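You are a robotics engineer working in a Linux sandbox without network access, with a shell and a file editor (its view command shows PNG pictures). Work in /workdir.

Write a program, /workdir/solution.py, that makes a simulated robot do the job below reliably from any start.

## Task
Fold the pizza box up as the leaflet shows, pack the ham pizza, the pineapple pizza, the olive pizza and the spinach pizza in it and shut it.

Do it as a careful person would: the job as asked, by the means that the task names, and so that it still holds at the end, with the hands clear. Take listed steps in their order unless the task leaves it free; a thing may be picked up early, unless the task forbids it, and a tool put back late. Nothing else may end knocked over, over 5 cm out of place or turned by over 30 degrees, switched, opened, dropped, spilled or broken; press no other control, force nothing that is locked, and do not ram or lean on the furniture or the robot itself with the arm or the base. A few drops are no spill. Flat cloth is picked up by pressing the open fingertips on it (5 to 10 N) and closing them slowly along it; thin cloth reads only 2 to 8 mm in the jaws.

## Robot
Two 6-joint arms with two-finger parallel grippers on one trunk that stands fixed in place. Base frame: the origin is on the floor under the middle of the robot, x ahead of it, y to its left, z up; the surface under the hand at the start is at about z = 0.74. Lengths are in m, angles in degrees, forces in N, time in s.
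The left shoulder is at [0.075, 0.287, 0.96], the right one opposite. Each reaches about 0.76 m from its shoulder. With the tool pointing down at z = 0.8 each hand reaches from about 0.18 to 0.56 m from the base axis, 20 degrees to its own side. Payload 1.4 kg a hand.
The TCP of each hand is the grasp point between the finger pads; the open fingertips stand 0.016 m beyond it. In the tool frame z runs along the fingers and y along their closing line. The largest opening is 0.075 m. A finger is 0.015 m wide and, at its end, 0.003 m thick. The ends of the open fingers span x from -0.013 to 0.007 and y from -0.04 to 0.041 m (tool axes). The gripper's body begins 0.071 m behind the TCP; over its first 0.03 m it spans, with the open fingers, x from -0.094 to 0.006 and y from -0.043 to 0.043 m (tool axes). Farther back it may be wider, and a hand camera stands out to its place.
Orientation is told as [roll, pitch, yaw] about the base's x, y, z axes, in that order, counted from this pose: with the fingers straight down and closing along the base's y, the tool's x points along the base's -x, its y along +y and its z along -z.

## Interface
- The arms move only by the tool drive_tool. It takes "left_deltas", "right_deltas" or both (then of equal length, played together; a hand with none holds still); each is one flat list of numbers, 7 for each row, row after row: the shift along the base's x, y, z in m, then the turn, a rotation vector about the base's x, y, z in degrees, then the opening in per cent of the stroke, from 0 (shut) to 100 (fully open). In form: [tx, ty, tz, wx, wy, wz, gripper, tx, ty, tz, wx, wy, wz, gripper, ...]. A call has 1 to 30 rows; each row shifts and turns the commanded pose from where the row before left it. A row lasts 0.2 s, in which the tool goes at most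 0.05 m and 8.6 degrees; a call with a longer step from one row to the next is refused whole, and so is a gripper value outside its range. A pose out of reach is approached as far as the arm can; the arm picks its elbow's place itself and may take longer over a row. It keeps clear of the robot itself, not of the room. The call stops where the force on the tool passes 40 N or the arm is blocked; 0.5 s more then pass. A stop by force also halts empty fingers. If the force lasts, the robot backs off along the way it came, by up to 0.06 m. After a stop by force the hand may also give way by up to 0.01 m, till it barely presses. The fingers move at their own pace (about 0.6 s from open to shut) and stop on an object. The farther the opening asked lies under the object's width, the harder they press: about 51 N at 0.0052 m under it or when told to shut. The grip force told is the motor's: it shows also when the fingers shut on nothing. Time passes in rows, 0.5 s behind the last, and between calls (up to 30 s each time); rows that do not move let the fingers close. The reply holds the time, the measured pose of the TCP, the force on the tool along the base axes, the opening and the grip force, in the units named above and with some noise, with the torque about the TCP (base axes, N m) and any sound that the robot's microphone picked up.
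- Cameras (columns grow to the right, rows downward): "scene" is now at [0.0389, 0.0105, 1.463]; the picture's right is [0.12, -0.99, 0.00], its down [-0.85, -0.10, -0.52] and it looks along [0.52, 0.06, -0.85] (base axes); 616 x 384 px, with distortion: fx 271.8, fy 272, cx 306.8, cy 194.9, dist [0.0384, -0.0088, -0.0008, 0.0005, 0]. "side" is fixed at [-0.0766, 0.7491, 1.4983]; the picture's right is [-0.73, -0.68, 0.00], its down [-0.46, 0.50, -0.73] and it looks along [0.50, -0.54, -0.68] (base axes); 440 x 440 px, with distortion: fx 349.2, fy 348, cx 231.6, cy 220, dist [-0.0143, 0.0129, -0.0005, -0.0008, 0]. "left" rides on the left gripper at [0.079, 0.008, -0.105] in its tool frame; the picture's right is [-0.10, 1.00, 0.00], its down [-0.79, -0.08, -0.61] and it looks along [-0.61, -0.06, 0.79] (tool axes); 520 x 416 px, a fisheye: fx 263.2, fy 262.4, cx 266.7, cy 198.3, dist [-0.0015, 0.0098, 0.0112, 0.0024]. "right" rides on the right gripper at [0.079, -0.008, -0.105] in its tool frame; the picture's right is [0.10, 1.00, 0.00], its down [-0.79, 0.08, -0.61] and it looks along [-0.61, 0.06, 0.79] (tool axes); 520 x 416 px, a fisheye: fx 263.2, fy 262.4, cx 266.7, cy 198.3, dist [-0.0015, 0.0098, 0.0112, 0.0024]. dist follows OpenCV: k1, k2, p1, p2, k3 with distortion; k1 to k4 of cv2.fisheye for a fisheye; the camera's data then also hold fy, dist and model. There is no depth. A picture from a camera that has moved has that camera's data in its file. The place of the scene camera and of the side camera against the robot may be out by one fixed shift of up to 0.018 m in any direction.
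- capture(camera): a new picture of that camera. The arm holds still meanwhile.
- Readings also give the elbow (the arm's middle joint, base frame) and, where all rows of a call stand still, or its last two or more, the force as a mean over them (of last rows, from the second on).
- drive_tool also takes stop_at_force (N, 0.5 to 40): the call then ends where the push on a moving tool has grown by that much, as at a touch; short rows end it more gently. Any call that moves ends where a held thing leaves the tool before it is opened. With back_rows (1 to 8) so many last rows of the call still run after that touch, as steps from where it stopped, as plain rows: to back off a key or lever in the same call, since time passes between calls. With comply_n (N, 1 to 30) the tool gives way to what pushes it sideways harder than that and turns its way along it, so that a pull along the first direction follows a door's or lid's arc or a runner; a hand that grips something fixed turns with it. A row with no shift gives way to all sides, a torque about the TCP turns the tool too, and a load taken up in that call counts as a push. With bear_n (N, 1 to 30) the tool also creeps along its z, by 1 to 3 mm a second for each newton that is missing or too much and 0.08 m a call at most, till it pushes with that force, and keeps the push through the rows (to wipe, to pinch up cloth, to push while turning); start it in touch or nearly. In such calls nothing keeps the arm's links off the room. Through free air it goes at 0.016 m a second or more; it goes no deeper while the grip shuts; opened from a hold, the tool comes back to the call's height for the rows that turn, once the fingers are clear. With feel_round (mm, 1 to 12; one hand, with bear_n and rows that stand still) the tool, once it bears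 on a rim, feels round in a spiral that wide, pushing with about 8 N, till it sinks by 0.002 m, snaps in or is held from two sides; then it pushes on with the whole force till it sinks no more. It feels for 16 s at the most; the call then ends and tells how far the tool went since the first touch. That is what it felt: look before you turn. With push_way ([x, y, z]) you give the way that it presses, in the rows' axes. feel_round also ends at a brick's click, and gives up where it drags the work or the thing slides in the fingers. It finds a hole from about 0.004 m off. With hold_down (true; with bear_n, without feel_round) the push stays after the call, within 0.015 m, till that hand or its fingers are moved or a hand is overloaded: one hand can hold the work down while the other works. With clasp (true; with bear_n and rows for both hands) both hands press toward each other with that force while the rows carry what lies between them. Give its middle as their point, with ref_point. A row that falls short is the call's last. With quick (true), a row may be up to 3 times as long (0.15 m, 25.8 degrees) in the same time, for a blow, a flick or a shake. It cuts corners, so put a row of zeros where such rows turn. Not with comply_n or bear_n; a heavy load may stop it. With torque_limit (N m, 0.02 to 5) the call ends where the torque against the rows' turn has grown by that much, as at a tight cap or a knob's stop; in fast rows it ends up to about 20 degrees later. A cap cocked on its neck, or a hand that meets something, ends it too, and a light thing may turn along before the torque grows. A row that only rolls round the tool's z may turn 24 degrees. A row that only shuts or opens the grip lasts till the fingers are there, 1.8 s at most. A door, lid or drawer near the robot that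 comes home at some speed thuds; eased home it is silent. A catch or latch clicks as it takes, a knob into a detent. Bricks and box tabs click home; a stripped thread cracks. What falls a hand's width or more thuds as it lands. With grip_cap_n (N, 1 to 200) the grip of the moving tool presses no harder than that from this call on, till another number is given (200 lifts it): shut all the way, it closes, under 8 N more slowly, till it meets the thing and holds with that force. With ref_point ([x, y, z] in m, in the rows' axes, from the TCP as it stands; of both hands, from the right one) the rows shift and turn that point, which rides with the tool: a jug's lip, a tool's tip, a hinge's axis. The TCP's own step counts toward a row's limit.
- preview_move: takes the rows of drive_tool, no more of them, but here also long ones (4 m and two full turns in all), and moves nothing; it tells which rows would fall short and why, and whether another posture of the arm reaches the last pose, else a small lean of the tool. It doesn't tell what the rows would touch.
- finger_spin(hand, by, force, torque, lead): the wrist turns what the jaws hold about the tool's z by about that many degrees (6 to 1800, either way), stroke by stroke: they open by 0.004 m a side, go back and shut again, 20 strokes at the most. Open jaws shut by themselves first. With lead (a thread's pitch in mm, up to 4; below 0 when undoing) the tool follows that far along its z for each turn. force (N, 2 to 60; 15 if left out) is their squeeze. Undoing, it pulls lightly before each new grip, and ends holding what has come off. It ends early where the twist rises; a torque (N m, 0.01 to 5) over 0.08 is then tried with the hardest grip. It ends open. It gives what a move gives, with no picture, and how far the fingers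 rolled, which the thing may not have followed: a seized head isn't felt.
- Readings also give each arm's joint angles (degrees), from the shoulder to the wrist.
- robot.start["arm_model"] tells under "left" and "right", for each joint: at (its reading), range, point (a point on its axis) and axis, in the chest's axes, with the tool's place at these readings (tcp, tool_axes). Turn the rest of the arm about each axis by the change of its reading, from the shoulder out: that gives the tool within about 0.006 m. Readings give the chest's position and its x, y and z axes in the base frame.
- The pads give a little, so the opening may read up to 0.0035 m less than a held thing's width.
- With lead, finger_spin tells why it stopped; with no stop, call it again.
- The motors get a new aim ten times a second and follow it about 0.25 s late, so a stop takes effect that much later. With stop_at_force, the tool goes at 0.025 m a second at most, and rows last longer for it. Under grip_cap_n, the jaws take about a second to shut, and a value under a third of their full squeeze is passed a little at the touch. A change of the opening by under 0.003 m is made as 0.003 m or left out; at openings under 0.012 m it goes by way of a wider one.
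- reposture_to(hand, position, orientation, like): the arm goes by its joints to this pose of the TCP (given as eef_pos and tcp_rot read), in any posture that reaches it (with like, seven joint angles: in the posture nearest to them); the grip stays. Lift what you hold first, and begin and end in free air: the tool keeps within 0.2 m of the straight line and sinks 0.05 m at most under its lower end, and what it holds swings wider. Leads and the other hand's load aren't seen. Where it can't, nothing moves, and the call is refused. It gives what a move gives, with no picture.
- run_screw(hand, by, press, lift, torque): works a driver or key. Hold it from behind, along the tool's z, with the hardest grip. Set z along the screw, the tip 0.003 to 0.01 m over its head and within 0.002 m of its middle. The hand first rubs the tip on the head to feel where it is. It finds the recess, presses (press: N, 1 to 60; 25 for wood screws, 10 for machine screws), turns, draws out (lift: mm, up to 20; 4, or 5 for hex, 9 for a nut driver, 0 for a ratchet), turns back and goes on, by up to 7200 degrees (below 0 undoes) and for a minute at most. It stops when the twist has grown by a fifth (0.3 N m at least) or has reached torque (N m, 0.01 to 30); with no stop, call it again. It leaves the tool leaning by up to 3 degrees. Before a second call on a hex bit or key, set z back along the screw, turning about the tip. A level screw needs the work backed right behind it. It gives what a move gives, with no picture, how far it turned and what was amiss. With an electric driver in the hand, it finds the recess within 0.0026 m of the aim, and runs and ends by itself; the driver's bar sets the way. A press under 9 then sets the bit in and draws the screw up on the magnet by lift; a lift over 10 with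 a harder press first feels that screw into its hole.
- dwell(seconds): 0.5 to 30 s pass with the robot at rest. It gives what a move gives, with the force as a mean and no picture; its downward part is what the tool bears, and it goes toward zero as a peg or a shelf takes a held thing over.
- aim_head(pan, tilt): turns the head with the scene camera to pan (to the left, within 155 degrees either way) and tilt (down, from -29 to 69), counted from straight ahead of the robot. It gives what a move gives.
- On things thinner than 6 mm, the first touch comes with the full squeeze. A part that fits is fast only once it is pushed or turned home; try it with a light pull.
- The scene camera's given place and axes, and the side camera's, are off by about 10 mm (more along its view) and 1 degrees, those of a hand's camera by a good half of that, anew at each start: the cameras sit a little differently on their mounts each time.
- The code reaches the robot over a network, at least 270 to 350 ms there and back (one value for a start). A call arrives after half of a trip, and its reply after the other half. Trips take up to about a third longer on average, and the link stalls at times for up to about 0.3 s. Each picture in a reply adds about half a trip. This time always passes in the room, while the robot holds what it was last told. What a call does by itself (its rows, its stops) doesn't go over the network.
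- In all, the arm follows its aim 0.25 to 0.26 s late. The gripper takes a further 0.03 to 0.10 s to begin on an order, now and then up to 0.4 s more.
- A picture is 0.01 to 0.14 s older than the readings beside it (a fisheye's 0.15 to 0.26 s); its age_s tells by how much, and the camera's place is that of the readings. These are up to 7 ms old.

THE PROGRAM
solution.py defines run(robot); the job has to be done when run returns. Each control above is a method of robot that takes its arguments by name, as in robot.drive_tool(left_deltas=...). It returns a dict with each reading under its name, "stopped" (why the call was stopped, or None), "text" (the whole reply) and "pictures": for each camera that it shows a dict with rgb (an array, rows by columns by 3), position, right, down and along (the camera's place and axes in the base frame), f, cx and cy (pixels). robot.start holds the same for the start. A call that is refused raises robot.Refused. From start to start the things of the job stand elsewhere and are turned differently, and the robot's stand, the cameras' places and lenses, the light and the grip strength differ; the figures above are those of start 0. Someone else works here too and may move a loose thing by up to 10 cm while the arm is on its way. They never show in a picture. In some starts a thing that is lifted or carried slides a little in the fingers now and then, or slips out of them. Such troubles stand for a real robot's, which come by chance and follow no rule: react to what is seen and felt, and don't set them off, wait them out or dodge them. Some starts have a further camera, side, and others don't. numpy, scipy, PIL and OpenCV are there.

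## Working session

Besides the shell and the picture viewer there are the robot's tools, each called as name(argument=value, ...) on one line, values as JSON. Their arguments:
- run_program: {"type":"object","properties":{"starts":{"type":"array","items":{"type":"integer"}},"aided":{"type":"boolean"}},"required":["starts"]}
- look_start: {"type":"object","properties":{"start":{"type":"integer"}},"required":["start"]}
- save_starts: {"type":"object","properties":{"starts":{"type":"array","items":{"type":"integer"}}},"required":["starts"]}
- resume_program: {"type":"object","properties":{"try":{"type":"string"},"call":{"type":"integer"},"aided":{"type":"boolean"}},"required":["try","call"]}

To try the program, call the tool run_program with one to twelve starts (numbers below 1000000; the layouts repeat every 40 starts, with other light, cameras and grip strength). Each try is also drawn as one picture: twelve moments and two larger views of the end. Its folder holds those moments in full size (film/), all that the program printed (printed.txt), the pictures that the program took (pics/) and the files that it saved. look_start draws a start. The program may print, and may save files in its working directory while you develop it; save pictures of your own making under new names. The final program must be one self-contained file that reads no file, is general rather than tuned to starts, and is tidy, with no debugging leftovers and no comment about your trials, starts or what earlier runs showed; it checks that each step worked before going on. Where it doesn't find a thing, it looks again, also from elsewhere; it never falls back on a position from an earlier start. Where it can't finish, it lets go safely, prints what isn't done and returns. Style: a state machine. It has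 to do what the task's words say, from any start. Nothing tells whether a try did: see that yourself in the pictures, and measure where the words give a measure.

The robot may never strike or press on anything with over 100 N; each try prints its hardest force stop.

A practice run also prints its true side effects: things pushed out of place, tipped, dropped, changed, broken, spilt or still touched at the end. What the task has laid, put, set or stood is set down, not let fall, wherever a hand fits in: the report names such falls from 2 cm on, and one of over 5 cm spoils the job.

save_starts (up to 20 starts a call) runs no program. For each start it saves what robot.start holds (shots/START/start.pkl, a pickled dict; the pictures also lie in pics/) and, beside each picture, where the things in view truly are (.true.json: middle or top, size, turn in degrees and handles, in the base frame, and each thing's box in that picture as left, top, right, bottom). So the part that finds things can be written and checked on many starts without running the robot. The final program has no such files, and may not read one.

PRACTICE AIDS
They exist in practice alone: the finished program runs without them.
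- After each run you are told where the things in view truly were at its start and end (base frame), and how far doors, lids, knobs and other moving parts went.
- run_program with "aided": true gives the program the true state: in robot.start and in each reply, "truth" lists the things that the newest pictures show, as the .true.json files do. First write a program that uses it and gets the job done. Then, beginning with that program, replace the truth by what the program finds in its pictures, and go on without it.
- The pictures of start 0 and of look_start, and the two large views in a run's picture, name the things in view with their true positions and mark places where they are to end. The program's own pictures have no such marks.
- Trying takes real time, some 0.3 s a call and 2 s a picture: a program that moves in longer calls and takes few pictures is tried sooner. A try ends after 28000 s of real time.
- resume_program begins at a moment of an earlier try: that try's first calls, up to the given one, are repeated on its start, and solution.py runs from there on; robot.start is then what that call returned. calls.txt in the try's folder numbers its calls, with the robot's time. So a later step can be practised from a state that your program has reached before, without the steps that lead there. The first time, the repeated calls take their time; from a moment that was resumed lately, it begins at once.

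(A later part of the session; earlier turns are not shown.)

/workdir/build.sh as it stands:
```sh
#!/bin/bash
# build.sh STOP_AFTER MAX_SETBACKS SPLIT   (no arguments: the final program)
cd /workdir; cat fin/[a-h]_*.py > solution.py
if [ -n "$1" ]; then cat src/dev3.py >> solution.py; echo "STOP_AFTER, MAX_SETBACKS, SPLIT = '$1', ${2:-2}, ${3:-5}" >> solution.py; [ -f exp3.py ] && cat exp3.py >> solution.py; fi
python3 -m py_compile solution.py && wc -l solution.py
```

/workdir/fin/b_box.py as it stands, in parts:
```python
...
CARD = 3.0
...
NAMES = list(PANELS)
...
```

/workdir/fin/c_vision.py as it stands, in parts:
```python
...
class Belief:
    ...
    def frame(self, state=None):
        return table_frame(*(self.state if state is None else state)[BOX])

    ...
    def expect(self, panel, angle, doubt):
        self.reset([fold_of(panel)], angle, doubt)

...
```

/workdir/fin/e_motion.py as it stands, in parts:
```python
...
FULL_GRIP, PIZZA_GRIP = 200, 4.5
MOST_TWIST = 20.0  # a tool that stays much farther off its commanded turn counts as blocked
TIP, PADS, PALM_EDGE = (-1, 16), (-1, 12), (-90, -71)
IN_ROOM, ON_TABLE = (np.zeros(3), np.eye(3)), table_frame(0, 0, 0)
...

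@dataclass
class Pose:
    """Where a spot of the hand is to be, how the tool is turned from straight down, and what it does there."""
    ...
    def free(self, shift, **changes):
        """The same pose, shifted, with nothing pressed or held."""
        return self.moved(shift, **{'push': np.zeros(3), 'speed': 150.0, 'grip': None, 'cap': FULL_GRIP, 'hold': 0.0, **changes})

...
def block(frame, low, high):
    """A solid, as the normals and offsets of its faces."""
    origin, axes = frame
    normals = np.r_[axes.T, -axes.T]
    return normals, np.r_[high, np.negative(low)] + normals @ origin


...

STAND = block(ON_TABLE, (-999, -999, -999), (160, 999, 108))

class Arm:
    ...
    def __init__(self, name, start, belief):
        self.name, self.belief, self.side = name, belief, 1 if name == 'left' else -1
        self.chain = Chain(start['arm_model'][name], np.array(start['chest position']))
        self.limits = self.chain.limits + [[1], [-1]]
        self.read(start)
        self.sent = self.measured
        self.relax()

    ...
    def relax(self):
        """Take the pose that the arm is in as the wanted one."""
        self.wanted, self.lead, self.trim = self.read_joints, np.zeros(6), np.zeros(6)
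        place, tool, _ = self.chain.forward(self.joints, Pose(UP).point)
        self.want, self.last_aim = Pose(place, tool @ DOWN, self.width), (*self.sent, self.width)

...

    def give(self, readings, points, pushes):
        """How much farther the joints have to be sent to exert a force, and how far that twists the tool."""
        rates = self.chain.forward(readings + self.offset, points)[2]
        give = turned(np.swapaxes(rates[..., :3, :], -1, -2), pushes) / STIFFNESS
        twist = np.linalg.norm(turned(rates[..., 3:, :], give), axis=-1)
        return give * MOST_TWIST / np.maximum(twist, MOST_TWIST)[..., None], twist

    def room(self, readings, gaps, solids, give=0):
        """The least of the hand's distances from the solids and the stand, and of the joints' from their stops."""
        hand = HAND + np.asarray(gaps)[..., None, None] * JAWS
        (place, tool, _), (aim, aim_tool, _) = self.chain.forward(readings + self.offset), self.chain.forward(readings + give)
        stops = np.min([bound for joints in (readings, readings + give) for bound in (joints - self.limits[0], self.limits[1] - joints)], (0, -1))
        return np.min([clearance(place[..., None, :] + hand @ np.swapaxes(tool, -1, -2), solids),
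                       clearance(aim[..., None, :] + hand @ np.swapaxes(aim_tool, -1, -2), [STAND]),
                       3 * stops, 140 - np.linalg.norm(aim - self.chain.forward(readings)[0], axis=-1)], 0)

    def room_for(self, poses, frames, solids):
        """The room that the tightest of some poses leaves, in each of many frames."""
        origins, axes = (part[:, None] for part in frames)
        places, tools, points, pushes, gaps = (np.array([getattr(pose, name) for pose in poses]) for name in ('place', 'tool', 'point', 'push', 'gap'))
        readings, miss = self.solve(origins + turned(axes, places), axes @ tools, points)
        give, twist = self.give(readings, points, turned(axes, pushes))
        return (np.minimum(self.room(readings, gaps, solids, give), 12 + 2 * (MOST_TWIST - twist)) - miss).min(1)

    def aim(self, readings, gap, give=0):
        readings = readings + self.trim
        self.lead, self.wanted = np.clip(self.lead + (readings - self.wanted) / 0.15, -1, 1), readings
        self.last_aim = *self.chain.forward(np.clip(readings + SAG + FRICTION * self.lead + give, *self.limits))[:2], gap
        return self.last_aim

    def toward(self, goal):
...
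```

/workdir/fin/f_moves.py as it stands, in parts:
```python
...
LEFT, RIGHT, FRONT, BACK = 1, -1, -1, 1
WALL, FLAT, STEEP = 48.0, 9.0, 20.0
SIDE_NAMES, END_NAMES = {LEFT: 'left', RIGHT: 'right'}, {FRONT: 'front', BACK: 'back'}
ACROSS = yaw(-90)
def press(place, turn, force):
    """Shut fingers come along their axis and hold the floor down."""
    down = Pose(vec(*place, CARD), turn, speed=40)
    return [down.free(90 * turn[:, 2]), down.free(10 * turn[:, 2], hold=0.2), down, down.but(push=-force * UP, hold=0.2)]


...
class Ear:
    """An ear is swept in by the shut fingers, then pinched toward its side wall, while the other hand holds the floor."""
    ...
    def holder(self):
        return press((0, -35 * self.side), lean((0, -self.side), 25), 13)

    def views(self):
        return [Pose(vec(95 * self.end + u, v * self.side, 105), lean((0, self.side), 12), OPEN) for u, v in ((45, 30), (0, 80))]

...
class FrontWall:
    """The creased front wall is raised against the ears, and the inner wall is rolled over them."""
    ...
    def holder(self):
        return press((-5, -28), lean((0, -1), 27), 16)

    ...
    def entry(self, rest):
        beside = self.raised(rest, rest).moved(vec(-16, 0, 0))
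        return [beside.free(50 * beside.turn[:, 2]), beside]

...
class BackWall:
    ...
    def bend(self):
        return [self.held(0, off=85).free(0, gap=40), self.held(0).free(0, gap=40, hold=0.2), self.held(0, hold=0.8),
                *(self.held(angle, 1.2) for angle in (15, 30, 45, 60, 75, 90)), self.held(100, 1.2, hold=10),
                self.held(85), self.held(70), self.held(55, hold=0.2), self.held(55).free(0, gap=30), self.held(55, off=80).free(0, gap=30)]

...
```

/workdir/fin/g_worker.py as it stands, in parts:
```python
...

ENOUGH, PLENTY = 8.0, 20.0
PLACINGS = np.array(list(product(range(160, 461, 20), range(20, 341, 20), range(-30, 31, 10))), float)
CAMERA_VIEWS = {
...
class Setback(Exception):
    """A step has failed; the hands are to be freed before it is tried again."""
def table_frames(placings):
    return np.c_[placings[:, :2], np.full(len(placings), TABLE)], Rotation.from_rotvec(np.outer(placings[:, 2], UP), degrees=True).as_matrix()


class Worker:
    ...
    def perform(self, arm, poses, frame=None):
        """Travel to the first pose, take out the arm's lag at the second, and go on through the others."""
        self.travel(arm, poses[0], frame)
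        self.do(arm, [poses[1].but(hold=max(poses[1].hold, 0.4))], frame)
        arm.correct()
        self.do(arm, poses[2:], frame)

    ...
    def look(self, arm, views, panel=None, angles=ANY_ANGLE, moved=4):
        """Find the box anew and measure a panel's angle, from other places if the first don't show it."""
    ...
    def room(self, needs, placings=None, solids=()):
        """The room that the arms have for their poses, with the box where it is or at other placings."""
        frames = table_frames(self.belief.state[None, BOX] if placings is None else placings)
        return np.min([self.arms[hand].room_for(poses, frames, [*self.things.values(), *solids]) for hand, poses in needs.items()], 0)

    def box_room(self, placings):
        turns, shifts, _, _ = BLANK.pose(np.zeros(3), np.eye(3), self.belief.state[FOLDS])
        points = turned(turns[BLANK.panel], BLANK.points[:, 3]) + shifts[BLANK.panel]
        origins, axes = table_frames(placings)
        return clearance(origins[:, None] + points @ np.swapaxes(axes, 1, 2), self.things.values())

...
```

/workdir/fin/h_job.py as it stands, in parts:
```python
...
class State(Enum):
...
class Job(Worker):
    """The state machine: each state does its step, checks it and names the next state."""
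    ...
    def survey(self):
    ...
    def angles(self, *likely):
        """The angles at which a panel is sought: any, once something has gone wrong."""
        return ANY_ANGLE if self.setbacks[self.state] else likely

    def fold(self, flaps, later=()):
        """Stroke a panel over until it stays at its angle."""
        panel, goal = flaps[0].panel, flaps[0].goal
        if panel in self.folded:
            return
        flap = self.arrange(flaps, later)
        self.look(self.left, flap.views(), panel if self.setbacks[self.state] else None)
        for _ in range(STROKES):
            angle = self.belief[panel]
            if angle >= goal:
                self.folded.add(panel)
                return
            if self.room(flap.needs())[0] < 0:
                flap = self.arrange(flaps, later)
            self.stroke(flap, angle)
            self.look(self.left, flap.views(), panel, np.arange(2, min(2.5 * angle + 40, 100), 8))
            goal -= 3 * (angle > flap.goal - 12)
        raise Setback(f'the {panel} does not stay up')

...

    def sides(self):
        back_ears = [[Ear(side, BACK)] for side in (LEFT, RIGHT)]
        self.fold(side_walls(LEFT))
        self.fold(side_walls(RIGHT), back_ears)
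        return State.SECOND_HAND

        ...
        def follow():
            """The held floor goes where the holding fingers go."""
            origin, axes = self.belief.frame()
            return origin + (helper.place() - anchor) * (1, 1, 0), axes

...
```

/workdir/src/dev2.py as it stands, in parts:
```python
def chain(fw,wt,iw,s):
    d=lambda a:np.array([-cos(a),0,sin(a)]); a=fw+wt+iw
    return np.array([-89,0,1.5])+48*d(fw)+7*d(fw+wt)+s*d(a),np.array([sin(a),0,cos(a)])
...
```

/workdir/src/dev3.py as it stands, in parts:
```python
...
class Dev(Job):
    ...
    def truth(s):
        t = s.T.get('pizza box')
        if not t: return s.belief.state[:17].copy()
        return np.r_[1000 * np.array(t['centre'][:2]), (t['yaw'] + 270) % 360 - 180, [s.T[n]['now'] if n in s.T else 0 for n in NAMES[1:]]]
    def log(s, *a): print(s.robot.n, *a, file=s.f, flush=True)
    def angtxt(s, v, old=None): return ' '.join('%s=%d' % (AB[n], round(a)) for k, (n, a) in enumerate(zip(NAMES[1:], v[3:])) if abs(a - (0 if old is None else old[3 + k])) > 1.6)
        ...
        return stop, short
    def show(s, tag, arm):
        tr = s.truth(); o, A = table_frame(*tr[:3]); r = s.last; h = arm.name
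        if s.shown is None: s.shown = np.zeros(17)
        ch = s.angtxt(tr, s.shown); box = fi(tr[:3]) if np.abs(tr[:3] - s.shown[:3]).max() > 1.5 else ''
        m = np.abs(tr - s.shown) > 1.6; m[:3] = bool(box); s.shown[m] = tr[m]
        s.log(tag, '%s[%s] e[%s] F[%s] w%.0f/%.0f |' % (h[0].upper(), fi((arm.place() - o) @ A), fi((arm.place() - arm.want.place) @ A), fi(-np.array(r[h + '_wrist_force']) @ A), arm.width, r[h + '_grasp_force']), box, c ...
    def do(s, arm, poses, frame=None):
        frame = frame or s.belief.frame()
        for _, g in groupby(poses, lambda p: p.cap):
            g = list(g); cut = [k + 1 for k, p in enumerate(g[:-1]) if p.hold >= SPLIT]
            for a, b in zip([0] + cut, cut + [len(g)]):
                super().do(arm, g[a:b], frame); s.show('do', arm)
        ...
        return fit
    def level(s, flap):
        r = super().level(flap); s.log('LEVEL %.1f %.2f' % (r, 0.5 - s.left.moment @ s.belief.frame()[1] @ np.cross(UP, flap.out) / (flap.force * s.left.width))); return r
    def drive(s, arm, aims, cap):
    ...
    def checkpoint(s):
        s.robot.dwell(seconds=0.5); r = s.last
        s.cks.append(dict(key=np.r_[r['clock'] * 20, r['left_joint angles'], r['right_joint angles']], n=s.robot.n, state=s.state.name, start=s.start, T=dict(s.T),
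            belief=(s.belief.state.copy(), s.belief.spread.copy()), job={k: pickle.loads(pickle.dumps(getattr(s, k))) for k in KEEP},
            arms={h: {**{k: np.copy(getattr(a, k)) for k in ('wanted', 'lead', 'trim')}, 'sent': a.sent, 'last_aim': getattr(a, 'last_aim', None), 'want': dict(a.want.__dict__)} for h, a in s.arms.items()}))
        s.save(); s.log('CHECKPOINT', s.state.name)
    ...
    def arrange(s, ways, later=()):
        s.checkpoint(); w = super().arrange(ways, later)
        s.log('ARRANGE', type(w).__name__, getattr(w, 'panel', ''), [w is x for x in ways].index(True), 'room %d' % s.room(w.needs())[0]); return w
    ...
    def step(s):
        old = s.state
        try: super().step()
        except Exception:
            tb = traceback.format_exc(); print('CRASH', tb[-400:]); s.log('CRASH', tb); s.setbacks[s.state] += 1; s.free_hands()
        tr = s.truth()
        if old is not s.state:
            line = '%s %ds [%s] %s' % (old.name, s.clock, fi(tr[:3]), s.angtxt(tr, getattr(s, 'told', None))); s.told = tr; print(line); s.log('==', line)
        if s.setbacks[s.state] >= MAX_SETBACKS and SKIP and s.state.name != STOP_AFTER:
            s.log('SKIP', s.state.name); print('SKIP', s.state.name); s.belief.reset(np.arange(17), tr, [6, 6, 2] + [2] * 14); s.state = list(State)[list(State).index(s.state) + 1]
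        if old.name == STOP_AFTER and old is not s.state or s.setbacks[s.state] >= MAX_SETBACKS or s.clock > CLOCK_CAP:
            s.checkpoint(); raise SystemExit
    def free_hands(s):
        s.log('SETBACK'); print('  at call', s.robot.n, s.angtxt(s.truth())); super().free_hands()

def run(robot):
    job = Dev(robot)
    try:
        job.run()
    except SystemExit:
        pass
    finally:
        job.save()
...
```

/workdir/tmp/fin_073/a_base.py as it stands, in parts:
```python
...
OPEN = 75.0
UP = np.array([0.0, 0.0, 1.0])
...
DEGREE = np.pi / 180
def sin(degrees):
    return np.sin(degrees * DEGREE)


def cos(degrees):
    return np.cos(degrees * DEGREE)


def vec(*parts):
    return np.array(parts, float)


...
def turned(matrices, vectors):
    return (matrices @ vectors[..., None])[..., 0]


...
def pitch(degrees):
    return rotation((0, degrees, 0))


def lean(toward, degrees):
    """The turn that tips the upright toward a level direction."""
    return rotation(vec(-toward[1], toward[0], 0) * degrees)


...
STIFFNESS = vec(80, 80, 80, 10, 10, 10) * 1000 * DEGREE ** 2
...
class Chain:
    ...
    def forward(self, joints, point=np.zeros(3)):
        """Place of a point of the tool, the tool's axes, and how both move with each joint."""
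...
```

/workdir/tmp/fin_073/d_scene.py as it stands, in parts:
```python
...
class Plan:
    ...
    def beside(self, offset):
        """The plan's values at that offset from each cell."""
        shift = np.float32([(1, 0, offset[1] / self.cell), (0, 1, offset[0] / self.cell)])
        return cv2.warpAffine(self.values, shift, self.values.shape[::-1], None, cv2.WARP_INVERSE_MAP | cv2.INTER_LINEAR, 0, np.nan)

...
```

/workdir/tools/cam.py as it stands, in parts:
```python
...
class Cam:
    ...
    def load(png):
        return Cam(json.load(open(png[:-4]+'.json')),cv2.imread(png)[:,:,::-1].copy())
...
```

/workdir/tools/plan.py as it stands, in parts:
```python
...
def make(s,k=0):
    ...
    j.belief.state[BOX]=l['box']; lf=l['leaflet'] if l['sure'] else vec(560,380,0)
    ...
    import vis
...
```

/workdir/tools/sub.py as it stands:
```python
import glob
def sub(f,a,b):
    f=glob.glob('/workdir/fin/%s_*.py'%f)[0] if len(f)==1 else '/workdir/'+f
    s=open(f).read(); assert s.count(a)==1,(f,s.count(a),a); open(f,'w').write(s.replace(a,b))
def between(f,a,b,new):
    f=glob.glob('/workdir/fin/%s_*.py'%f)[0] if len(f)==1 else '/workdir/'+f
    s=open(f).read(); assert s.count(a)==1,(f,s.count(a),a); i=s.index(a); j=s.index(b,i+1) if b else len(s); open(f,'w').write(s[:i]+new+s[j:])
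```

```bash
cd /workdir && cp -r fin tmp/fin074
python3 - <<'E'
import sys; sys.path.insert(0,'tools')
from sub import *
sub('e',"MOST_TWIST = 20.0  # a tool that stays much farther off its commanded turn counts as blocked",
 "MOST_TWIST, MOST_SLUMP = 21.0, 8.0  # an arm whose tool or shoulder stays much farther off its command counts as blocked")
sub('e',"STAND = block(ON_TABLE, (-999, -999, -999), (160, 999, 108))",
 "STAND = [block(ON_TABLE, (-999, -999, -999), (160, 999, 108)), *(block(ON_TABLE, (-999, y - 75, 0), (150, y + 75, 310)) for y in (-287, 287))]")
sub('e',"        self.limits = self.chain.limits + [[1], [-1]]\n","        self.limits = self.chain.limits + [(1, 1, 21, 1, 1, 1), (-1,) * 6]\n")
sub('e',"        self.wanted, self.lead, self.trim = self.read_joints, np.zeros(6), np.zeros(6)\n","        self.wanted, (self.lead, self.trim, self.given) = self.read_joints, np.zeros((3, 6))\n")
between('e','    def give(self','    def room(self','''    def give(self, readings, points, pushes):
        """How much farther the joints have to be sent to exert a force, and what share of the most that is."""
        rates = self.chain.forward(readings + self.offset, points)[2]
        give = turned(np.swapaxes(rates[..., :3, :], -1, -2), pushes) / STIFFNESS
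        strain = np.maximum(np.linalg.norm(turned(rates[..., 3:, :], give), axis=-1) / MOST_TWIST, np.abs(give[..., 1]) / MOST_SLUMP)
        return give / np.maximum(strain, 1)[..., None], strain

''')
sub('e',"np.swapaxes(aim_tool, -1, -2), [STAND]),","np.swapaxes(aim_tool, -1, -2), STAND),")
sub('e',"        give, twist = self.give(readings, points, turned(axes, pushes))\n        return (np.minimum(self.room(readings, gaps, solids, give), 12 + 2 * (MOST_TWIST - twist)) - miss).min(1)",
"        give, strain = self.give(readings, points, turned(axes, pushes))\n        return (np.minimum(self.room(readings, gaps, solids, give), 44 - 32 * strain) - miss).min(1)")
between('e','    def aim(self','        self.last_aim = *','''    def aim(self, readings, gap, give=0):
        """Each joint is led by its friction the way that it moves or, at rest, the way that it presses."""
        readings = readings + self.trim
        self.lead = np.clip(self.lead + (readings - self.wanted) / 0.15 + give - self.given, -1, 1)
        self.wanted, self.given = readings, give
''')
# planner
sub('g',"range(160, 461, 20), range(20, 341, 20), range(-30, 31, 10)","range(200, 461, 20), range(0, 321, 20), range(-30, 41, 10)")
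sub('g',"ENOUGH, PLENTY = 8.0, 20.0","ENOUGH, PLENTY, BRINK = 8.0, 20.0, 178.0")
sub('g',"        return np.min([self.arms[hand].room_for(poses, frames, [*self.things.values(), *solids]) for hand, poses in needs.items()], 0)",
"        rooms = [self.arms[hand].room_for(poses, frames, [*self.things.values(), *solids]) for hand, poses in needs.items()]\n        return np.min([*rooms, frames[0][:, 0] - BRINK], 0)")
# flaps
between('f','@dataclass\nclass Flap:','@dataclass\nclass Ear:','''LIFT_PINCH, STROKE_PINCH = 8.5, 7.0


@dataclass
class Flap:
    """A panel that one hand folds: one finger holds the card down inside the crease, the other rolls the panel over."""
    panel: str
    hinge: np.ndarray
    out: np.ndarray
    width: float
    turn: np.ndarray
    goal: float
    slack: float = 4.0  # by so much the goal is lowered each time that the panel has been bent far over
    deepest: float = 31.0
    roll: float = 48.0
    force: float = 21.0

    def pose(self, inset, roll, gap, load=1.0, z=CARD, share=0.0, **more):
        turn, inner = lean(self.out, roll) @ self.turn, -np.sign(self.turn[:, 1] @ self.out)
        place = self.hinge - inset * self.out + z * UP - inner * share * gap * turn[:, 1]
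        return Pose(place, turn, gap, inner * (1 - 2 * share), -load * self.force * (UP + 0.15 * self.out), **more)

    def views(self):
        """From one side alone, the panel's edge looks the same at two angles."""
        return [Pose(self.hinge + offset * self.out + 95 * UP, self.turn, OPEN) for offset in (-62, 18)]

    def inset(self, angle):
        return min(23, 65 - self.width) if angle < FLAT else min(self.deepest, 69 - self.width * cos(angle))

    def approach(self, angle):
        inset = self.inset(angle) - 5
        above = self.pose(inset, 2, OPEN, 0, 22 + self.width * sin(angle), hold=0.2)
        return [above.free(40 * UP), above, self.pose(inset, 2, OPEN, 0, 8, speed=80)]

    def levelled(self, roll):
        return self.pose(self.inset(0), roll, min(self.inset(0) + self.width + 9, OPEN), share=0.3, hold=0.2)

    def pinch(self, roll):
        """The edge of the flat panel is pinched against the grip of the pressing finger."""
        return self.pose(self.inset(0), roll, self.inset(0) + self.width, share=0.3, grip=self.width + 2, cap=0.62 * self.force)

    def lift(self, inset, gap):
        """As the hand leans, its push adds to the pinch; a hard one would make the inner finger slip."""
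        return [self.pose(inset, -32, gap - 3, 0.95, grip=self.width + 2, cap=LIFT_PINCH)]

    def landing(self, angle):
        inset, roll = self.inset(angle), np.interp(angle, (10, 25), (-1, -2.5))
        return [self.pose(inset, roll, OPEN, 0, 0, speed=60), self.pose(inset, roll, OPEN, 0.95, hold=0.2)]

    def span(self, angle):
        return self.inset(angle) + self.width * cos(angle)

    def stroke(self, angle):
        """The outer finger takes the slanting panel along."""
        inset, pinch = self.inset(angle), {'grip': 0, 'cap': STROKE_PINCH}
        return [*self.landing(angle), self.pose(inset, -5, self.span(angle), 0.95, **pinch), self.pose(inset, -43, 46, 0.9, hold=0.8, **pinch)]

    def is_over(self, angle, gap):
        """Whether the jaws have closed over the panel, instead of sticking on its edge."""
        return angle > STEEP and gap < 0.73 * self.inset(angle) + 0.45 * self.width

    def overbend(self, angle):
        """The panel goes far over, and is held there for the card to yield."""
        return [self.pose(self.inset(angle), -self.roll, 20, 0.8, grip=0, cap=0.9 * self.force, hold=11)]

    def leave(self, inset, roll, gap):
        """The push ends where the inner finger has come to stand, or it would drag the box."""
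        return [self.pose(inset, 0.8 * roll, max(gap + 6, 48), 0.5), self.pose(inset, 0.45 * roll, 70, 0), self.pose(inset + 3, -3, OPEN, 0, 14),
                self.pose(max(inset, 20), 0, OPEN, 0, 90)]

    def needs(self):
        return {'left': [*self.views(), self.levelled(3), self.stroke(20)[-1], self.overbend(60)[0]]}


class Hook(Flap):
    """The front wall, with the inner wall standing on it, may not go past the upright."""

    def stroke(self, angle):
        inset = self.inset(angle)
        pinch = {'grip': 0.7 * inset + 47, 'cap': 0.5 * self.force}
        return [*self.landing(angle), self.pose(inset, -5, 68, 0.95, **pinch), self.pose(inset, -45, pinch['grip'], 0.9, hold=3, **pinch)]

    def is_over(self, angle, gap):
        return False

    def needs(self):
        return {'left': [*self.views(), self.levelled(3), self.stroke(20)[-1]]}


def side_walls(side):
    return [Flap(f'{SIDE_NAMES[side]} side', vec(u, 94 * side, 0), vec(0, side, 0), WALL, pitch(slant), 82, roll=51)
            for u, slant in ((-10, 0), (-10, -12), (20, 0), (-30, -20))]


def wings(side):
    return [Flap(f'{SIDE_NAMES[side]} wing', vec(u, 90.5 * side, 0), vec(0, side, 0), 39.5, pitch(slant), 85, deepest=38)
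            for u, slant in ((235, 0), (250, -12), (225, 0), (260, -20))]


def inner_walls():
    return [Flap('inner wall', vec(-144.5, 18, 0), vec(-1, 0, 0), 46.5, ACROSS @ pitch(slant), 82, 14, deepest=28) for slant in (0, -12)]


def hooks():
    return [Hook('front wall', vec(-89, 12, 0), vec(-1, 0, 0), 57, ACROSS @ pitch(-20), 32)]


def lid_flaps():
    return [Flap('flap', vec(305, 0, 0), vec(1, 0, 0), 40.5, ACROSS @ pitch(slant), 72, roll=43, force=20) for slant in (-15, 0, -25)]


''')
between('h','    def fold(self, flaps','    def sides(self)','''    def bend(self, panel):
        """Pictures tell the turn of the inner wall, but hardly which of its two creases has made it."""
        return self.belief[panel] + self.belief['wall top'] * (panel == 'inner wall')

    def fold(self, flaps, later=()):
        """Stroke a panel over until it stays at its angle."""
        panel, goal, stuck = flaps[0].panel, flaps[0].goal, False
        if panel in self.folded:
            return
        flap = self.arrange(flaps, later)
        self.look(self.left, flap.views(), panel if self.setbacks[self.state] else None)
        for _ in range(STROKES):
            angle = self.bend(panel)
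            if angle >= goal:
                self.folded.add(panel)
                return
            if self.room(flap.needs())[0] < 0:
                flap = self.arrange(flaps, later)
            gap = self.stroke(flap, 0 if stuck else angle)
            self.look(self.left, flap.views(), panel, np.arange(2, min(2.5 * angle + 60, 104), 8))
            stuck = gap < 20 and self.bend(panel) < STEEP
            goal -= flap.slack * (self.bend(panel) > flap.goal - 20 and (gap < 20 or angle > flap.goal - 8))
        raise Setback(f'the {panel} does not stay up')

    def stance(self, flap):
        """How far inside the crease the inner finger stands, the hand's roll and its gap."""
        arm, (origin, axes) = self.left, self.belief.frame()
        tip, upright = (arm.place(finger=flap.pose(0, 0, 0).finger) - origin) @ axes, arm.want.turn[:, 2] @ axes
        return (flap.hinge - tip) @ flap.out, np.arctan2(upright @ flap.out, upright[2]) / DEGREE, arm.width

    def stroke(self, flap, angle):
        """Gives the gap that the jaws have closed to; a stop on the way only cuts the stroke short."""
        arm = self.left
        self.perform(arm, flap.approach(angle))
        try:
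            if angle >= FLAT:
                self.do(arm, flap.stroke(angle))
            elif self.catch_edge(flap):
                self.do(arm, flap.lift(self.stance(flap)[0], arm.width))
            if flap.is_over(angle, arm.width):
                self.do(arm, flap.overbend(angle))
        except Setback:
            arm.relax()
        stance = self.stance(flap)
        self.do(arm, flap.leave(*stance))
        return stance[2]

    def catch_edge(self, flap):
        """Land astride a flat panel and close the jaws, till they meet its edge."""
        arm, roll = self.left, 2.4
        for _ in range(3):
            self.do(arm, [flap.levelled(roll).free(-3 * UP, speed=60)])
            roll = self.level(flap, roll)
            self.do(arm, [flap.pinch(roll)])
            if arm.width > flap.width + 5:
                return True
            slipped = self.stance(flap)[0] < flap.inset(0) - 12
            self.do(arm, [flap.pose(self.stance(flap)[0], roll, arm.width, 0, 8), flap.levelled(roll).free(6 * UP)])
            roll += -0.8 if slipped else 1.0
        return False

    def level(self, flap, roll):
        """The roll at which both fingertips bear."""
        arm = self.left
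        for step in (0.7, 0.7, 0.7, 0.5, 0.4, 0):
            self.do(arm, [flap.levelled(roll)])
            share = 0.5 - arm.moment @ self.belief.frame()[1] @ np.cross(UP, flap.out) / (flap.force * arm.width)
            if 0.3 < share < 0.9:
                break
            roll += step * np.sign(0.5 - share)
        return roll

''')
sub('src/dev3.py',"    def level(s, flap):\n        r = super().level(flap);","    def level(s, flap, roll):\n        r = super().level(flap, roll);")
sub('src/dev3.py',"for k in ('wanted', 'lead', 'trim')}","for k in ('wanted', 'lead', 'trim', 'given')}")
sub('src/dev3.py',"s.told = tr; print(line); s.log('==', line)","s.told = tr; s.log('==', line)")
sub('src/dev3.py',"        s.log('SETBACK'); print('  at call', s.robot.n, s.angtxt(s.truth())); super().free_hands()","        s.log('SETBACK', s.angtxt(s.truth())); super().free_hands()")
sub('src/dev3.py',"s.log('SKIP', s.state.name); print('SKIP', s.state.name);","s.log('SKIP', s.state.name);")
sub('src/dev3.py',"tb = traceback.format_exc(); print('CRASH', tb[-400:]); s.log","tb = traceback.format_exc(); print('CRASH'); s.log")
sub('src/dev3.py',"def run(robot):\n    job = Dev(robot)\n","def run(robot):\n    job = Dev(robot); globals()['print'] = lambda *a, **k: job.log('PRINT', *a)\n")
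sub('src/dev3.py',"    def show(s, tag, arm):\n","    def stroke(s, flap, angle):\n        s.log('STROKE', flap.panel, round(angle), '%ds' % s.clock); return super().stroke(flap, angle)\n    def show(s, tag, arm):\n")
E
python3 - <<'E'
import pickle
T=[tuple(pickle.load(open(f'/workdir/shots/{s}/start.pkl','rb'))['left_eef_pos'][:2]) for s in range(40)]
open('/workdir/exp3.py','w').write('''
_T = %r
def _survey(s):
    global LIFT_PINCH, STROKE_PINCH
    k = int(np.argmin(np.abs(np.array(_T) - s.start['left_eef_pos'][:2]).sum(1)))
    LIFT_PINCH, STROKE_PINCH = [(8.5, 7), (11, 8.5), (7, 5.5)][k %% 3]; s.log('VARIANT', k, LIFT_PINCH, time.time())
    return Job.survey(s)
def _sides(s):
    s.fold(side_walls(LEFT), [inner_walls()]); return State.INNER_WALL
def _inner(s):
    s.fold(inner_walls()); return State.LID_EDGES
def _lid(s):
    s.fold(wings(LEFT), [lid_flaps()]); s.fold(lid_flaps()); return State.BACK_WALL
Dev.survey, Dev.sides, Dev.inner_wall, Dev.lid_edges = _survey, _sides, _inner, _lid
CLOCK_CAP, STROKES, SKIP = 700, 6, False
''' % T)
E
./build.sh LID_EDGES 2 5 && cat tools/fake.py | head -30 && timeout 500 python3 tools/plan.py 0 2 8 12 28 2>&1 | tail -12
```

```text
1881 solution.py
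"""Kinematic smoke test: perfect tracking, looks stubbed."""
from plan import *
class Fake:
    class Refused(Exception): pass
    def __init__(s,st):
        s.start=st; s.ch={h:Chain(st['arm_model'][h],np.array(st['chest position'])) for h in HANDS}; s.r={k:v for k,v in st.items()}; s.r['stopped']=None; s.r['left_moment']=[0,0,0]; s.r['text']='heard: click'; s.t=0; s.n=0
        s.cmd={h:[1000*np.array(st[h+'_eef_pos']),Rotation.from_euler('xyz',st[h+'_tcp_rot'],degrees=True).as_matrix()@DOWN] for h in HANDS}; s.q={h:np.array(st[h+'_joint angles'])[JOINTS] for h in HANDS}; s.worst=0
    def drive_tool(s,grip_cap_n=200,**k):
        for h in HANDS:
            if h+'_deltas' not in k: continue
            rows=np.reshape(k[h+'_deltas'],(-1,7)); assert 0<len(rows)<=30; s.t+=0.2*len(rows)+0.9; s.n+=1
            for r in rows:
                assert np.linalg.norm(r[:3])<=0.05 and np.linalg.norm(r[3:6])<=8.6 and 0<=r[6]<=100
                s.cmd[h]=[s.cmd[h][0]+1000*r[:3],rotation(r[3:6])@s.cmd[h][1]]; s.q[h],m=s.ch[h].inverse(*s.cmd[h],s.q[h],limits=s.ch[h].limits); s.worst=max(s.worst,m)
            a=s.job.arms[h]; q=s.q[h] if not a.want.push.any() else a.wanted; p,R,_=s.ch[h].forward(q); q7=np.zeros(7); q7[JOINTS]=q
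            s.r.update({h+'_eef_pos':p/1000,h+'_tcp_rot':Rotation.from_matrix(R@DOWN).as_euler('xyz',degrees=True),h+'_joint angles':q7,h+'_width':a.want.gap/1000})
        return s.r
    def aim_head(s,**k): return s.r
    def dwell(s,**k): return s.r
    def capture(s,camera): s.t+=0.6; return s.r
class J(Job):
    def study(s,picture,panel=None,angles=(),moved=4):
        if panel and len(angles)>2: s.belief.expect(panel,min(max(angles)-(25 if max(angles)<85 else 8),90),1)
        if panel=='lid' and len(angles)>5: s.belief.expect('lid',90,1)
        if panel=='front wall' and s.state.name=='LOCK' and len(angles)==1: s.belief.expect(panel,33,1)
        if panel=='front wall' and s.state.name=='FRONT_WALL' and len(angles)>2: s.belief.expect(panel,min(s.belief[panel],33),1)
        return Fit(0,0,0,np.full(15,5.),np.full(15,5.))
    def spot_pizzas(s,picture,middle,reach):
        o,A=s.belief.frame()
        if reach==100: return [(o+A@vec(*p,3)) for p in SLOT_PLACES[:len(s.packed)+1]]
2 [351.  68.   4.]  ls1:17 >320,100,-10 rs2:19 rbe0:19 lbe0:19 >460,100,-10 rfe0:21 lfe0:24 >440,120,10 iw1:17 hk0:19 fw0:10 >200,80,20 lw3:21 rw0:14 fl1:14 >340,80,20 bw0:23 p0:43 p0:34 p0:43 p0:43 lid1:26
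   27s
8 [388.  50.   8.]  ls3:0 >340,120,-20 rs2:21 rbe0:32 lbe0:11 >460,100,-10 rfe0:21 lfe0:24 >440,100,10 iw1:17 hk0:20 fw0:8 >200,80,10 lw3:22 rw2:15 fl1:11 >320,60,10 bw0:26 p0:43 p1:40 p0:43 p1:43 lid1:17
   12s
12 [364. 240.   4.]  ls1:19 rs0:20 >200,260,-20 rbe0:-21 >380,180,10 lbe0:24 rfe0:4 >420,160,0 lfe0:22 iw1:14 hk0:13 >460,160,-10 fw0:0 >260,120,40 lw3:20 rw0:13 fl1:15 >340,140,20 bw0:13 p0:34 p0:34 p0:34 p0:21 lid1:26
   15s
28 [430. 242. -12.]  ls0:21 rs0:21 >220,220,-10 rbe0:-38 >380,180,10 lbe0:24 rfe0:4 >420,180,0 lfe0:22 iw1:14 hk0:13 >460,180,-10 fw0:0 >260,120,30 lw3:22 rw2:14 fl1:12 >340,140,30 bw0:23 p0:40 p0:43 p0:37 p0:26 lid0:20
   14s
```

```bash
cd /workdir && python3 - <<'E'
import pickle,numpy as np
np.set_printoptions(precision=0,suppress=True)
L=pickle.load(open('tmp/layouts.pkl','rb'))
for s in range(40): print(s,L[s]['box'],L[s]['board'],L[s]['leaflet'], end=' | ' if s%2==0 else '\n')
E
grep -n "BOARD\b.*=\|LEAFLET.*=" fin/d_scene.py | head -3; grep -h "falls short\|short by" runs/074_start{12,28}/dev.txt | head -5 | cut -c1-200; grep -h "CARRY\|ARRANGE" runs/074_start28/dev.txt | head -12
```

```text
0 [373. 142.  -2.] [ 436. -123.  -21.] [622. 345.  12.] | 1 [412. 193. -12.] [ 469. -101.    9.] [598. 405.  -3.]
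2 [351.  68.   4.] [ 439. -190.    3.] [439. 410.   9.] | 3 [411. 162.  -8.] [ 531. -153.    3.] [624. 442.  39.]
4 [371.  69.  -8.] [ 423. -233.   -3.] [573. 219.   9.] | 5 [323. 174.  -9.] [ 364. -130.   -9.] [485. 535.  -6.]
6 [351. 187.  -5.] [ 393. -105.    9.] [560. 135.   3.] | 7 [293. 250.  -6.] [464. -79.  42.] [590. 352.   6.]
8 [388.  50.   8.] [ 450. -220.   27.] [503. 249.  18.] | 9 [292. 205. -14.] [ 453. -132.    0.] [465. 192.   0.]
10 [345. 140. -27.] [ 347. -211.    3.] [508. 255.  -3.] | 11 [374. 179. -16.] [ 388. -167.    3.] [592. 372.  -9.]
12 [364. 240.   4.] [444. -54.   0.] [573. 558.  12.] | 13 [342. 167. -10.] [378. -99. -12.] [542. 345.  -6.]
14 [369.  44.  19.] [ 396. -231.   21.] [565. 290. -12.] | 15 [431. 226.   7.] [413. -94.   9.] [558. 580.   9.]
16 [410. 139.   2.] [ 538. -141.  -12.] [586. 446.  39.] | 17 [330. 206.   4.] [363. -62.  -3.] [498. 378.  15.]
18 [393.  75.  -2.] [ 437. -196.    0.] [424. 256.  -6.] | 19 [441. 204.   3.] [ 492. -125.   15.] [605. 550.  -3.]
20 [394. 307.  -8.] [475. -28.   9.] [500. 435.   0.] | 21 [322. 116.  -8.] [ 418. -162.   30.] [475. 292.   9.]
22 [360. 225.   6.] [403. -45.   0.] [498. 386.  -3.] | 23 [298. 182.   2.] [370. -78.   0.] [395. 410. -12.]
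24 [331. 151. -17.] [ 471. -172.  -33.] [602. 308.  -9.] | 25 [383. 164.  -2.] [ 504. -138.   18.] [598. 380.   0.]
26 [379. 200. -16.] [ 530. -144.   12.] [582. 368. -12.] | 27 [392.  43.  12.] [ 462. -210.   21.] [577. 232.  21.]
28 [430. 242. -12.] [471. -52.  -9.] [608. 348.   6.] | 29 [302.  81.  24.] [ 363. -212.    0.] [531. 340. -18.]
30 [286. 196. -21.] [ 356. -140.   12.] [413. 366.  -9.] | 31 [362. 171.  -5.] [ 461. -124.  -24.] [468. 302. -15.]
32 [340. 173. -16.] [ 423. -140.   24.] [392. 375. -15.] | 33 [349. 211.   0.] [356. -71.   0.] [565. 412.  -9.]
34 [409. 198.  -2.] [466. -74. -24.] [537. 162.  -3.] | 35 [368. 163.  -9.] [ 430. -176.    9.] [558. 162.   0.]
36 [351. 160.  -8.] [432. -92.  -6.] [485. 342.  15.] | 37 [376.  83.  -9.] [ 417. -189.    6.] [435. 288.  -9.]
38 [353. 233. -15.] [500. -81. -12.] [568. 438.  -9.] | 39 [296. 154.  13.] [ 309. -150.   -3.] [520. 405. -15.]
5:BOARD, BOARD_TOP = 190.0, 10.0
7:LEAFLET = (193.0, 420.0, 265.0)
8:LEAFLET_SLOPE = 0.55
207 !!  as far as the arm can: row 10 (row 10: the arm would meet the robot's body; short by 0.005 m and 0.0 degrees)
208 !! ed as far as the arm can: row 1 (row 1: the arm would meet the robot's body; short by 0.023 m and 3.0 degrees)
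211 !! ed as far as the arm can: row 1 (row 1: the arm would meet the robot's body; short by 0.006 m and 1.0 degrees)
229 !! far as the arm can: row 1 (row 1: joint 4 at its end (1 is at the shoulder); short by 0.024 m and 1.0 degrees)
246 !! the arm can: row 25 (row 25: the arm can't take that pose from this posture; short by 0.007 m and 0.0 degrees)
24 ARRANGE Flap left side 0 room 21
83 ARRANGE Flap right side 3 room 12
144 CARRY [280. 220. -10.] [35. 94. 28.]
155 ARRANGE Ear right back ear 0 room -3
169 ARRANGE Ear right back ear 0 room -4
200 ARRANGE Ear right back ear 0 room -10
221 CARRY [360. 220. -10.] [35. 94. 28.]
232 ARRANGE Ear left back ear 0 room 17
264 CARRY [420. 160.   0.] [35. 94. 28.]
276 ARRANGE Ear right front ear 0 room 8
309 ARRANGE Ear left front ear 0 room 24
343 ARRANGE Flap inner wall 1 room 7
```

```bash
cd /workdir && cat > tools/t42.py <<'E'
from plan import *
np.set_printoptions(precision=0,suppress=True,linewidth=200)
def per(j,way,p):
    fr=table_frames(np.array([p],float))
    print(p,'box %d'%j.box_room(np.array([p],float))[0],{h:np.array([j.arms[h].room_for([q],fr,j.things.values())[0] for q in P]) for h,P in way.needs().items()})
if __name__=='__main__':
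    j=make(int(sys.argv[1])); E=lambda n,a:j.belief.expect(n,a,1); E('left side',88); E('right side',88)
    for p in [(380,180,10),(340,180,10),(300,180,10),(260,180,10),(300,160,20),(260,160,20),(240,140,30),(300,200,0),(260,220,-10)]: per(j,Ear(RIGHT,BACK),p)
    for n in NAMES:
        if 'ear' in n: E(n,90)
    E('inner wall',90); E('front wall',33)
    for p in [(460,160,-10),(440,160,0),(420,160,0),(400,160,10),(440,160,10),(420,180,10)]: per(j,FrontWall(),p)
E
python3 tools/t42.py 28
```

```text
(380, 180, 10) box 25 {'right': array([-463., -355., -271., -335., -284.,  -53.,   31.]), 'left': array([44., 33.])}
(340, 180, 10) box 25 {'right': array([-405., -266.,   20., -147.,    2.,   38.,   30.]), 'left': array([44., 34.])}
(300, 180, 10) box 25 {'right': array([-351., -151.,   14.,   41.,   38.,   35.,   29.]), 'left': array([20., 11.])}
(260, 180, 10) box 38 {'right': array([-276.,  -10.,   12.,   40.,   38.,   29.,   15.]), 'left': array([-20., -22.])}
(300, 160, 20) box 24 {'right': array([-366., -217.,   21.,  -88.,   38.,   39.,   25.]), 'left': array([-0., -5.])}
(260, 160, 20) box 32 {'right': array([-304., -110.,   14.,   41.,   38.,   37.,   34.]), 'left': array([-40., -25.])}
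(240, 140, 30) box 39 {'right': array([-279., -112.,   20.,   41.,   38.,   39.,   36.]), 'left': array([-28., -20.])}
(300, 200, 0) box 30 {'right': array([-315.,  -89.,   12.,   41.,   38.,   29.,   35.]), 'left': array([44., 33.])}
(260, 220, -10) box 6 {'right': array([-168.,   44.,   25.,   39.,   39.,   27.,   -9.]), 'left': array([24., 13.])}
(460, 160, -10) box 12 {'left': array([ 1., 20., 28., 26., 14.]), 'right': array([44., 18.])}
(440, 160, 0) box 10 {'left': array([-29.,   8.,  27.,  27.,  14.]), 'right': array([44., 19.])}
(420, 160, 0) box 11 {'left': array([-66., -15.,  15.,  29.,  15.]), 'right': array([44., 20.])}
(400, 160, 10) box 9 {'left': array([-14.,   2.,   7.,  30.,  15.]), 'right': array([44., 20.])}
(440, 160, 10) box 6 {'left': array([-2.,  5., 32., 28., 12.]), 'right': array([ -39., -102.])}
(420, 180, 10) box 23 {'left': array([-24., -15.,  18.,  29.,  15.]), 'right': array([ 10., -71.])}
```

```bash
cd /workdir && python3 - <<'E'
import sys; sys.path.insert(0,'tools')
from sub import *
sub('f',"        return press((0, -35 * self.side), lean((0, -self.side), 25), 13)","        return press((18 * (self.end == BACK), -35 * self.side), lean((0, -self.side), 25), 14)")
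sub('f',"        return [Pose(vec(95 * self.end + u, v * self.side, 105), lean((0, self.side), 12), OPEN) for u, v in ((45, 30), (0, 80))]",
"""        places, tilt = {(LEFT, BACK): (((140, 30), (95, 80)), 12), (RIGHT, BACK): (((75, 55), (35, 100)), 20)}.get((self.side, self.end), (((-50, 30), (-95, 80)), 12))
        return [Pose(vec(u, v * self.side, 105), lean((0, self.side), tilt), OPEN) for u, v in places]""")
sub('f',"press((-5, -28), lean((0, -1), 27), 16)","press((-5, -28), lean((0, -1), 30), 23)")
sub('f',"        return [beside.free(50 * beside.turn[:, 2]), beside]","        return [beside.free(vec(-16, 0, 42)), beside]")
E
./build.sh LID_EDGES 2 5; (timeout 550 python3 tools/plan.py 0 12 20 22 28 17 > tmp/p1.txt &  timeout 550 python3 tools/plan.py 0 33 7 15 38 18 > tmp/p2.txt; wait); cat tmp/p1.txt tmp/p2.txt | grep -v "^   "
```

```text
1882 solution.py
12 [364. 240.   4.]  ls1:19 rs0:20 >300,200,0 rbe0:20 lbe0:22 >420,140,0 rfe0:4 lfe0:20 iw1:14 hk0:14 >460,140,0 fw0:7 >260,140,30 lw3:22 rw0:15 fl1:12 >340,140,20 bw0:13 p0:34 p0:34 p0:34 p0:21 lid1:26
20 [394. 307.  -8.]  ls0:21 rs1:20 >280,220,0 rbe0:18 lbe0:16 >400,160,10 rfe0:5 >420,180,0 lfe0:22 iw1:14 hk0:12 >420,160,10 fw0:4 >280,140,40 lw3:21 rw0:14 fl1:14 >380,180,20 bw0:20 >300,160,10 p0:33 p1:20 p0:33 p1:32 >340,160,20 lid0:22
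22 [360. 225.   6.]  ls1:19 rs2:17 >280,220,0 rbe0:18 lbe0:16 >420,160,-10 rfe0:4 lfe0:22 >440,180,10 iw1:15 hk0:17 >460,160,0 fw0:5 >220,300,-20 lw2:20 rw0:21 >200,100,40 fl1:18 >340,240,-10 bw0:20 >300,160,0 p0:24 >320,160,0 p1:24 p0:26 p1:24 >340,180,20 lid0:24
28 [430. 242. -12.]  ls0:21 rs0:21 >300,240,-10 rbe0:17 lbe0:16 >420,160,0 rfe0:2 lfe0:22 iw1:14 hk0:13 >460,160,0 fw0:5 >280,120,40 lw3:21 rw0:13 fl1:15 >340,140,30 bw0:23 p0:40 p0:43 p0:37 p0:26 lid0:20
17 [330. 206.   4.]  ls2:17 rs2:14 >300,200,0 rbe0:25 lbe0:22 >420,160,-10 rfe0:4 lfe0:22 >420,160,10 iw0:12 hk0:17 fw0:4 >240,160,20 lw1:22 rw2:17 fl1:9 >340,140,0 bw0:14 p1:37 p1:43 p0:26 p1:26 >340,180,20 lid0:24
33 [349. 211.   0.]  ls1:19 rs0:20 >300,200,0 rbe0:25 lbe0:22 >460,120,-20 rfe0:10 lfe0:21 >440,160,10 iw1:16 hk0:18 >420,140,10 fw0:9 >240,140,20 lw1:22 rw2:16 fl1:10 >340,140,0 bw0:14 p1:36 p1:43 p0:30 p1:37 >340,160,20 lid0:22
7 [293. 250.  -6.]  ls2:18 rs2:19 >300,200,0 rbe0:25 lbe0:22 >420,160,-10 rfe0:4 lfe0:22 >440,160,10 iw1:16 hk0:18 >420,140,10 fw0:9 >240,100,30 lw3:21 rw0:14 fl1:14 >340,120,30 bw0:23 p0:43 p0:43 p0:41 p0:43 lid0:28
15 [431. 226.   7.]  ls1:20 rs0:19 >300,200,0 rbe0:34 lbe0:22 >460,120,-10 rfe0:15 lfe0:22 >440,120,10 iw1:17 hk0:19 fw0:9 >240,100,30 lw3:21 rw0:14 fl1:14 >340,140,30 bw0:23 p0:39 p0:43 p0:37 p0:40 lid0:20
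38 [353. 233. -15.]  ls0:20 rs2:20 >360,240,-20 rbe0:25 lbe0:18 >420,140,0 rfe0:4 lfe0:20 iw1:14 hk0:14 >420,140,10 fw0:9 >280,140,40 lw3:21 rw0:14 fl1:14 >340,140,40 bw0:21 p0:42 p0:43 p0:43 p0:43 lid0:28
18 [393.  75.  -2.]  ls3:19 rs0:15 rbe0:12 >280,40,10 lbe0:24 >460,40,-10 rfe0:18 lfe0:13 >420,100,0 iw1:12 hk0:13 fw0:10 >260,180,-30 lw2:16 rw1:15 >200,0,30 fl1:19 >320,20,10 bw0:27 p0:43 p1:40 p0:42 p1:42 >320,20,30 lid0:27
```

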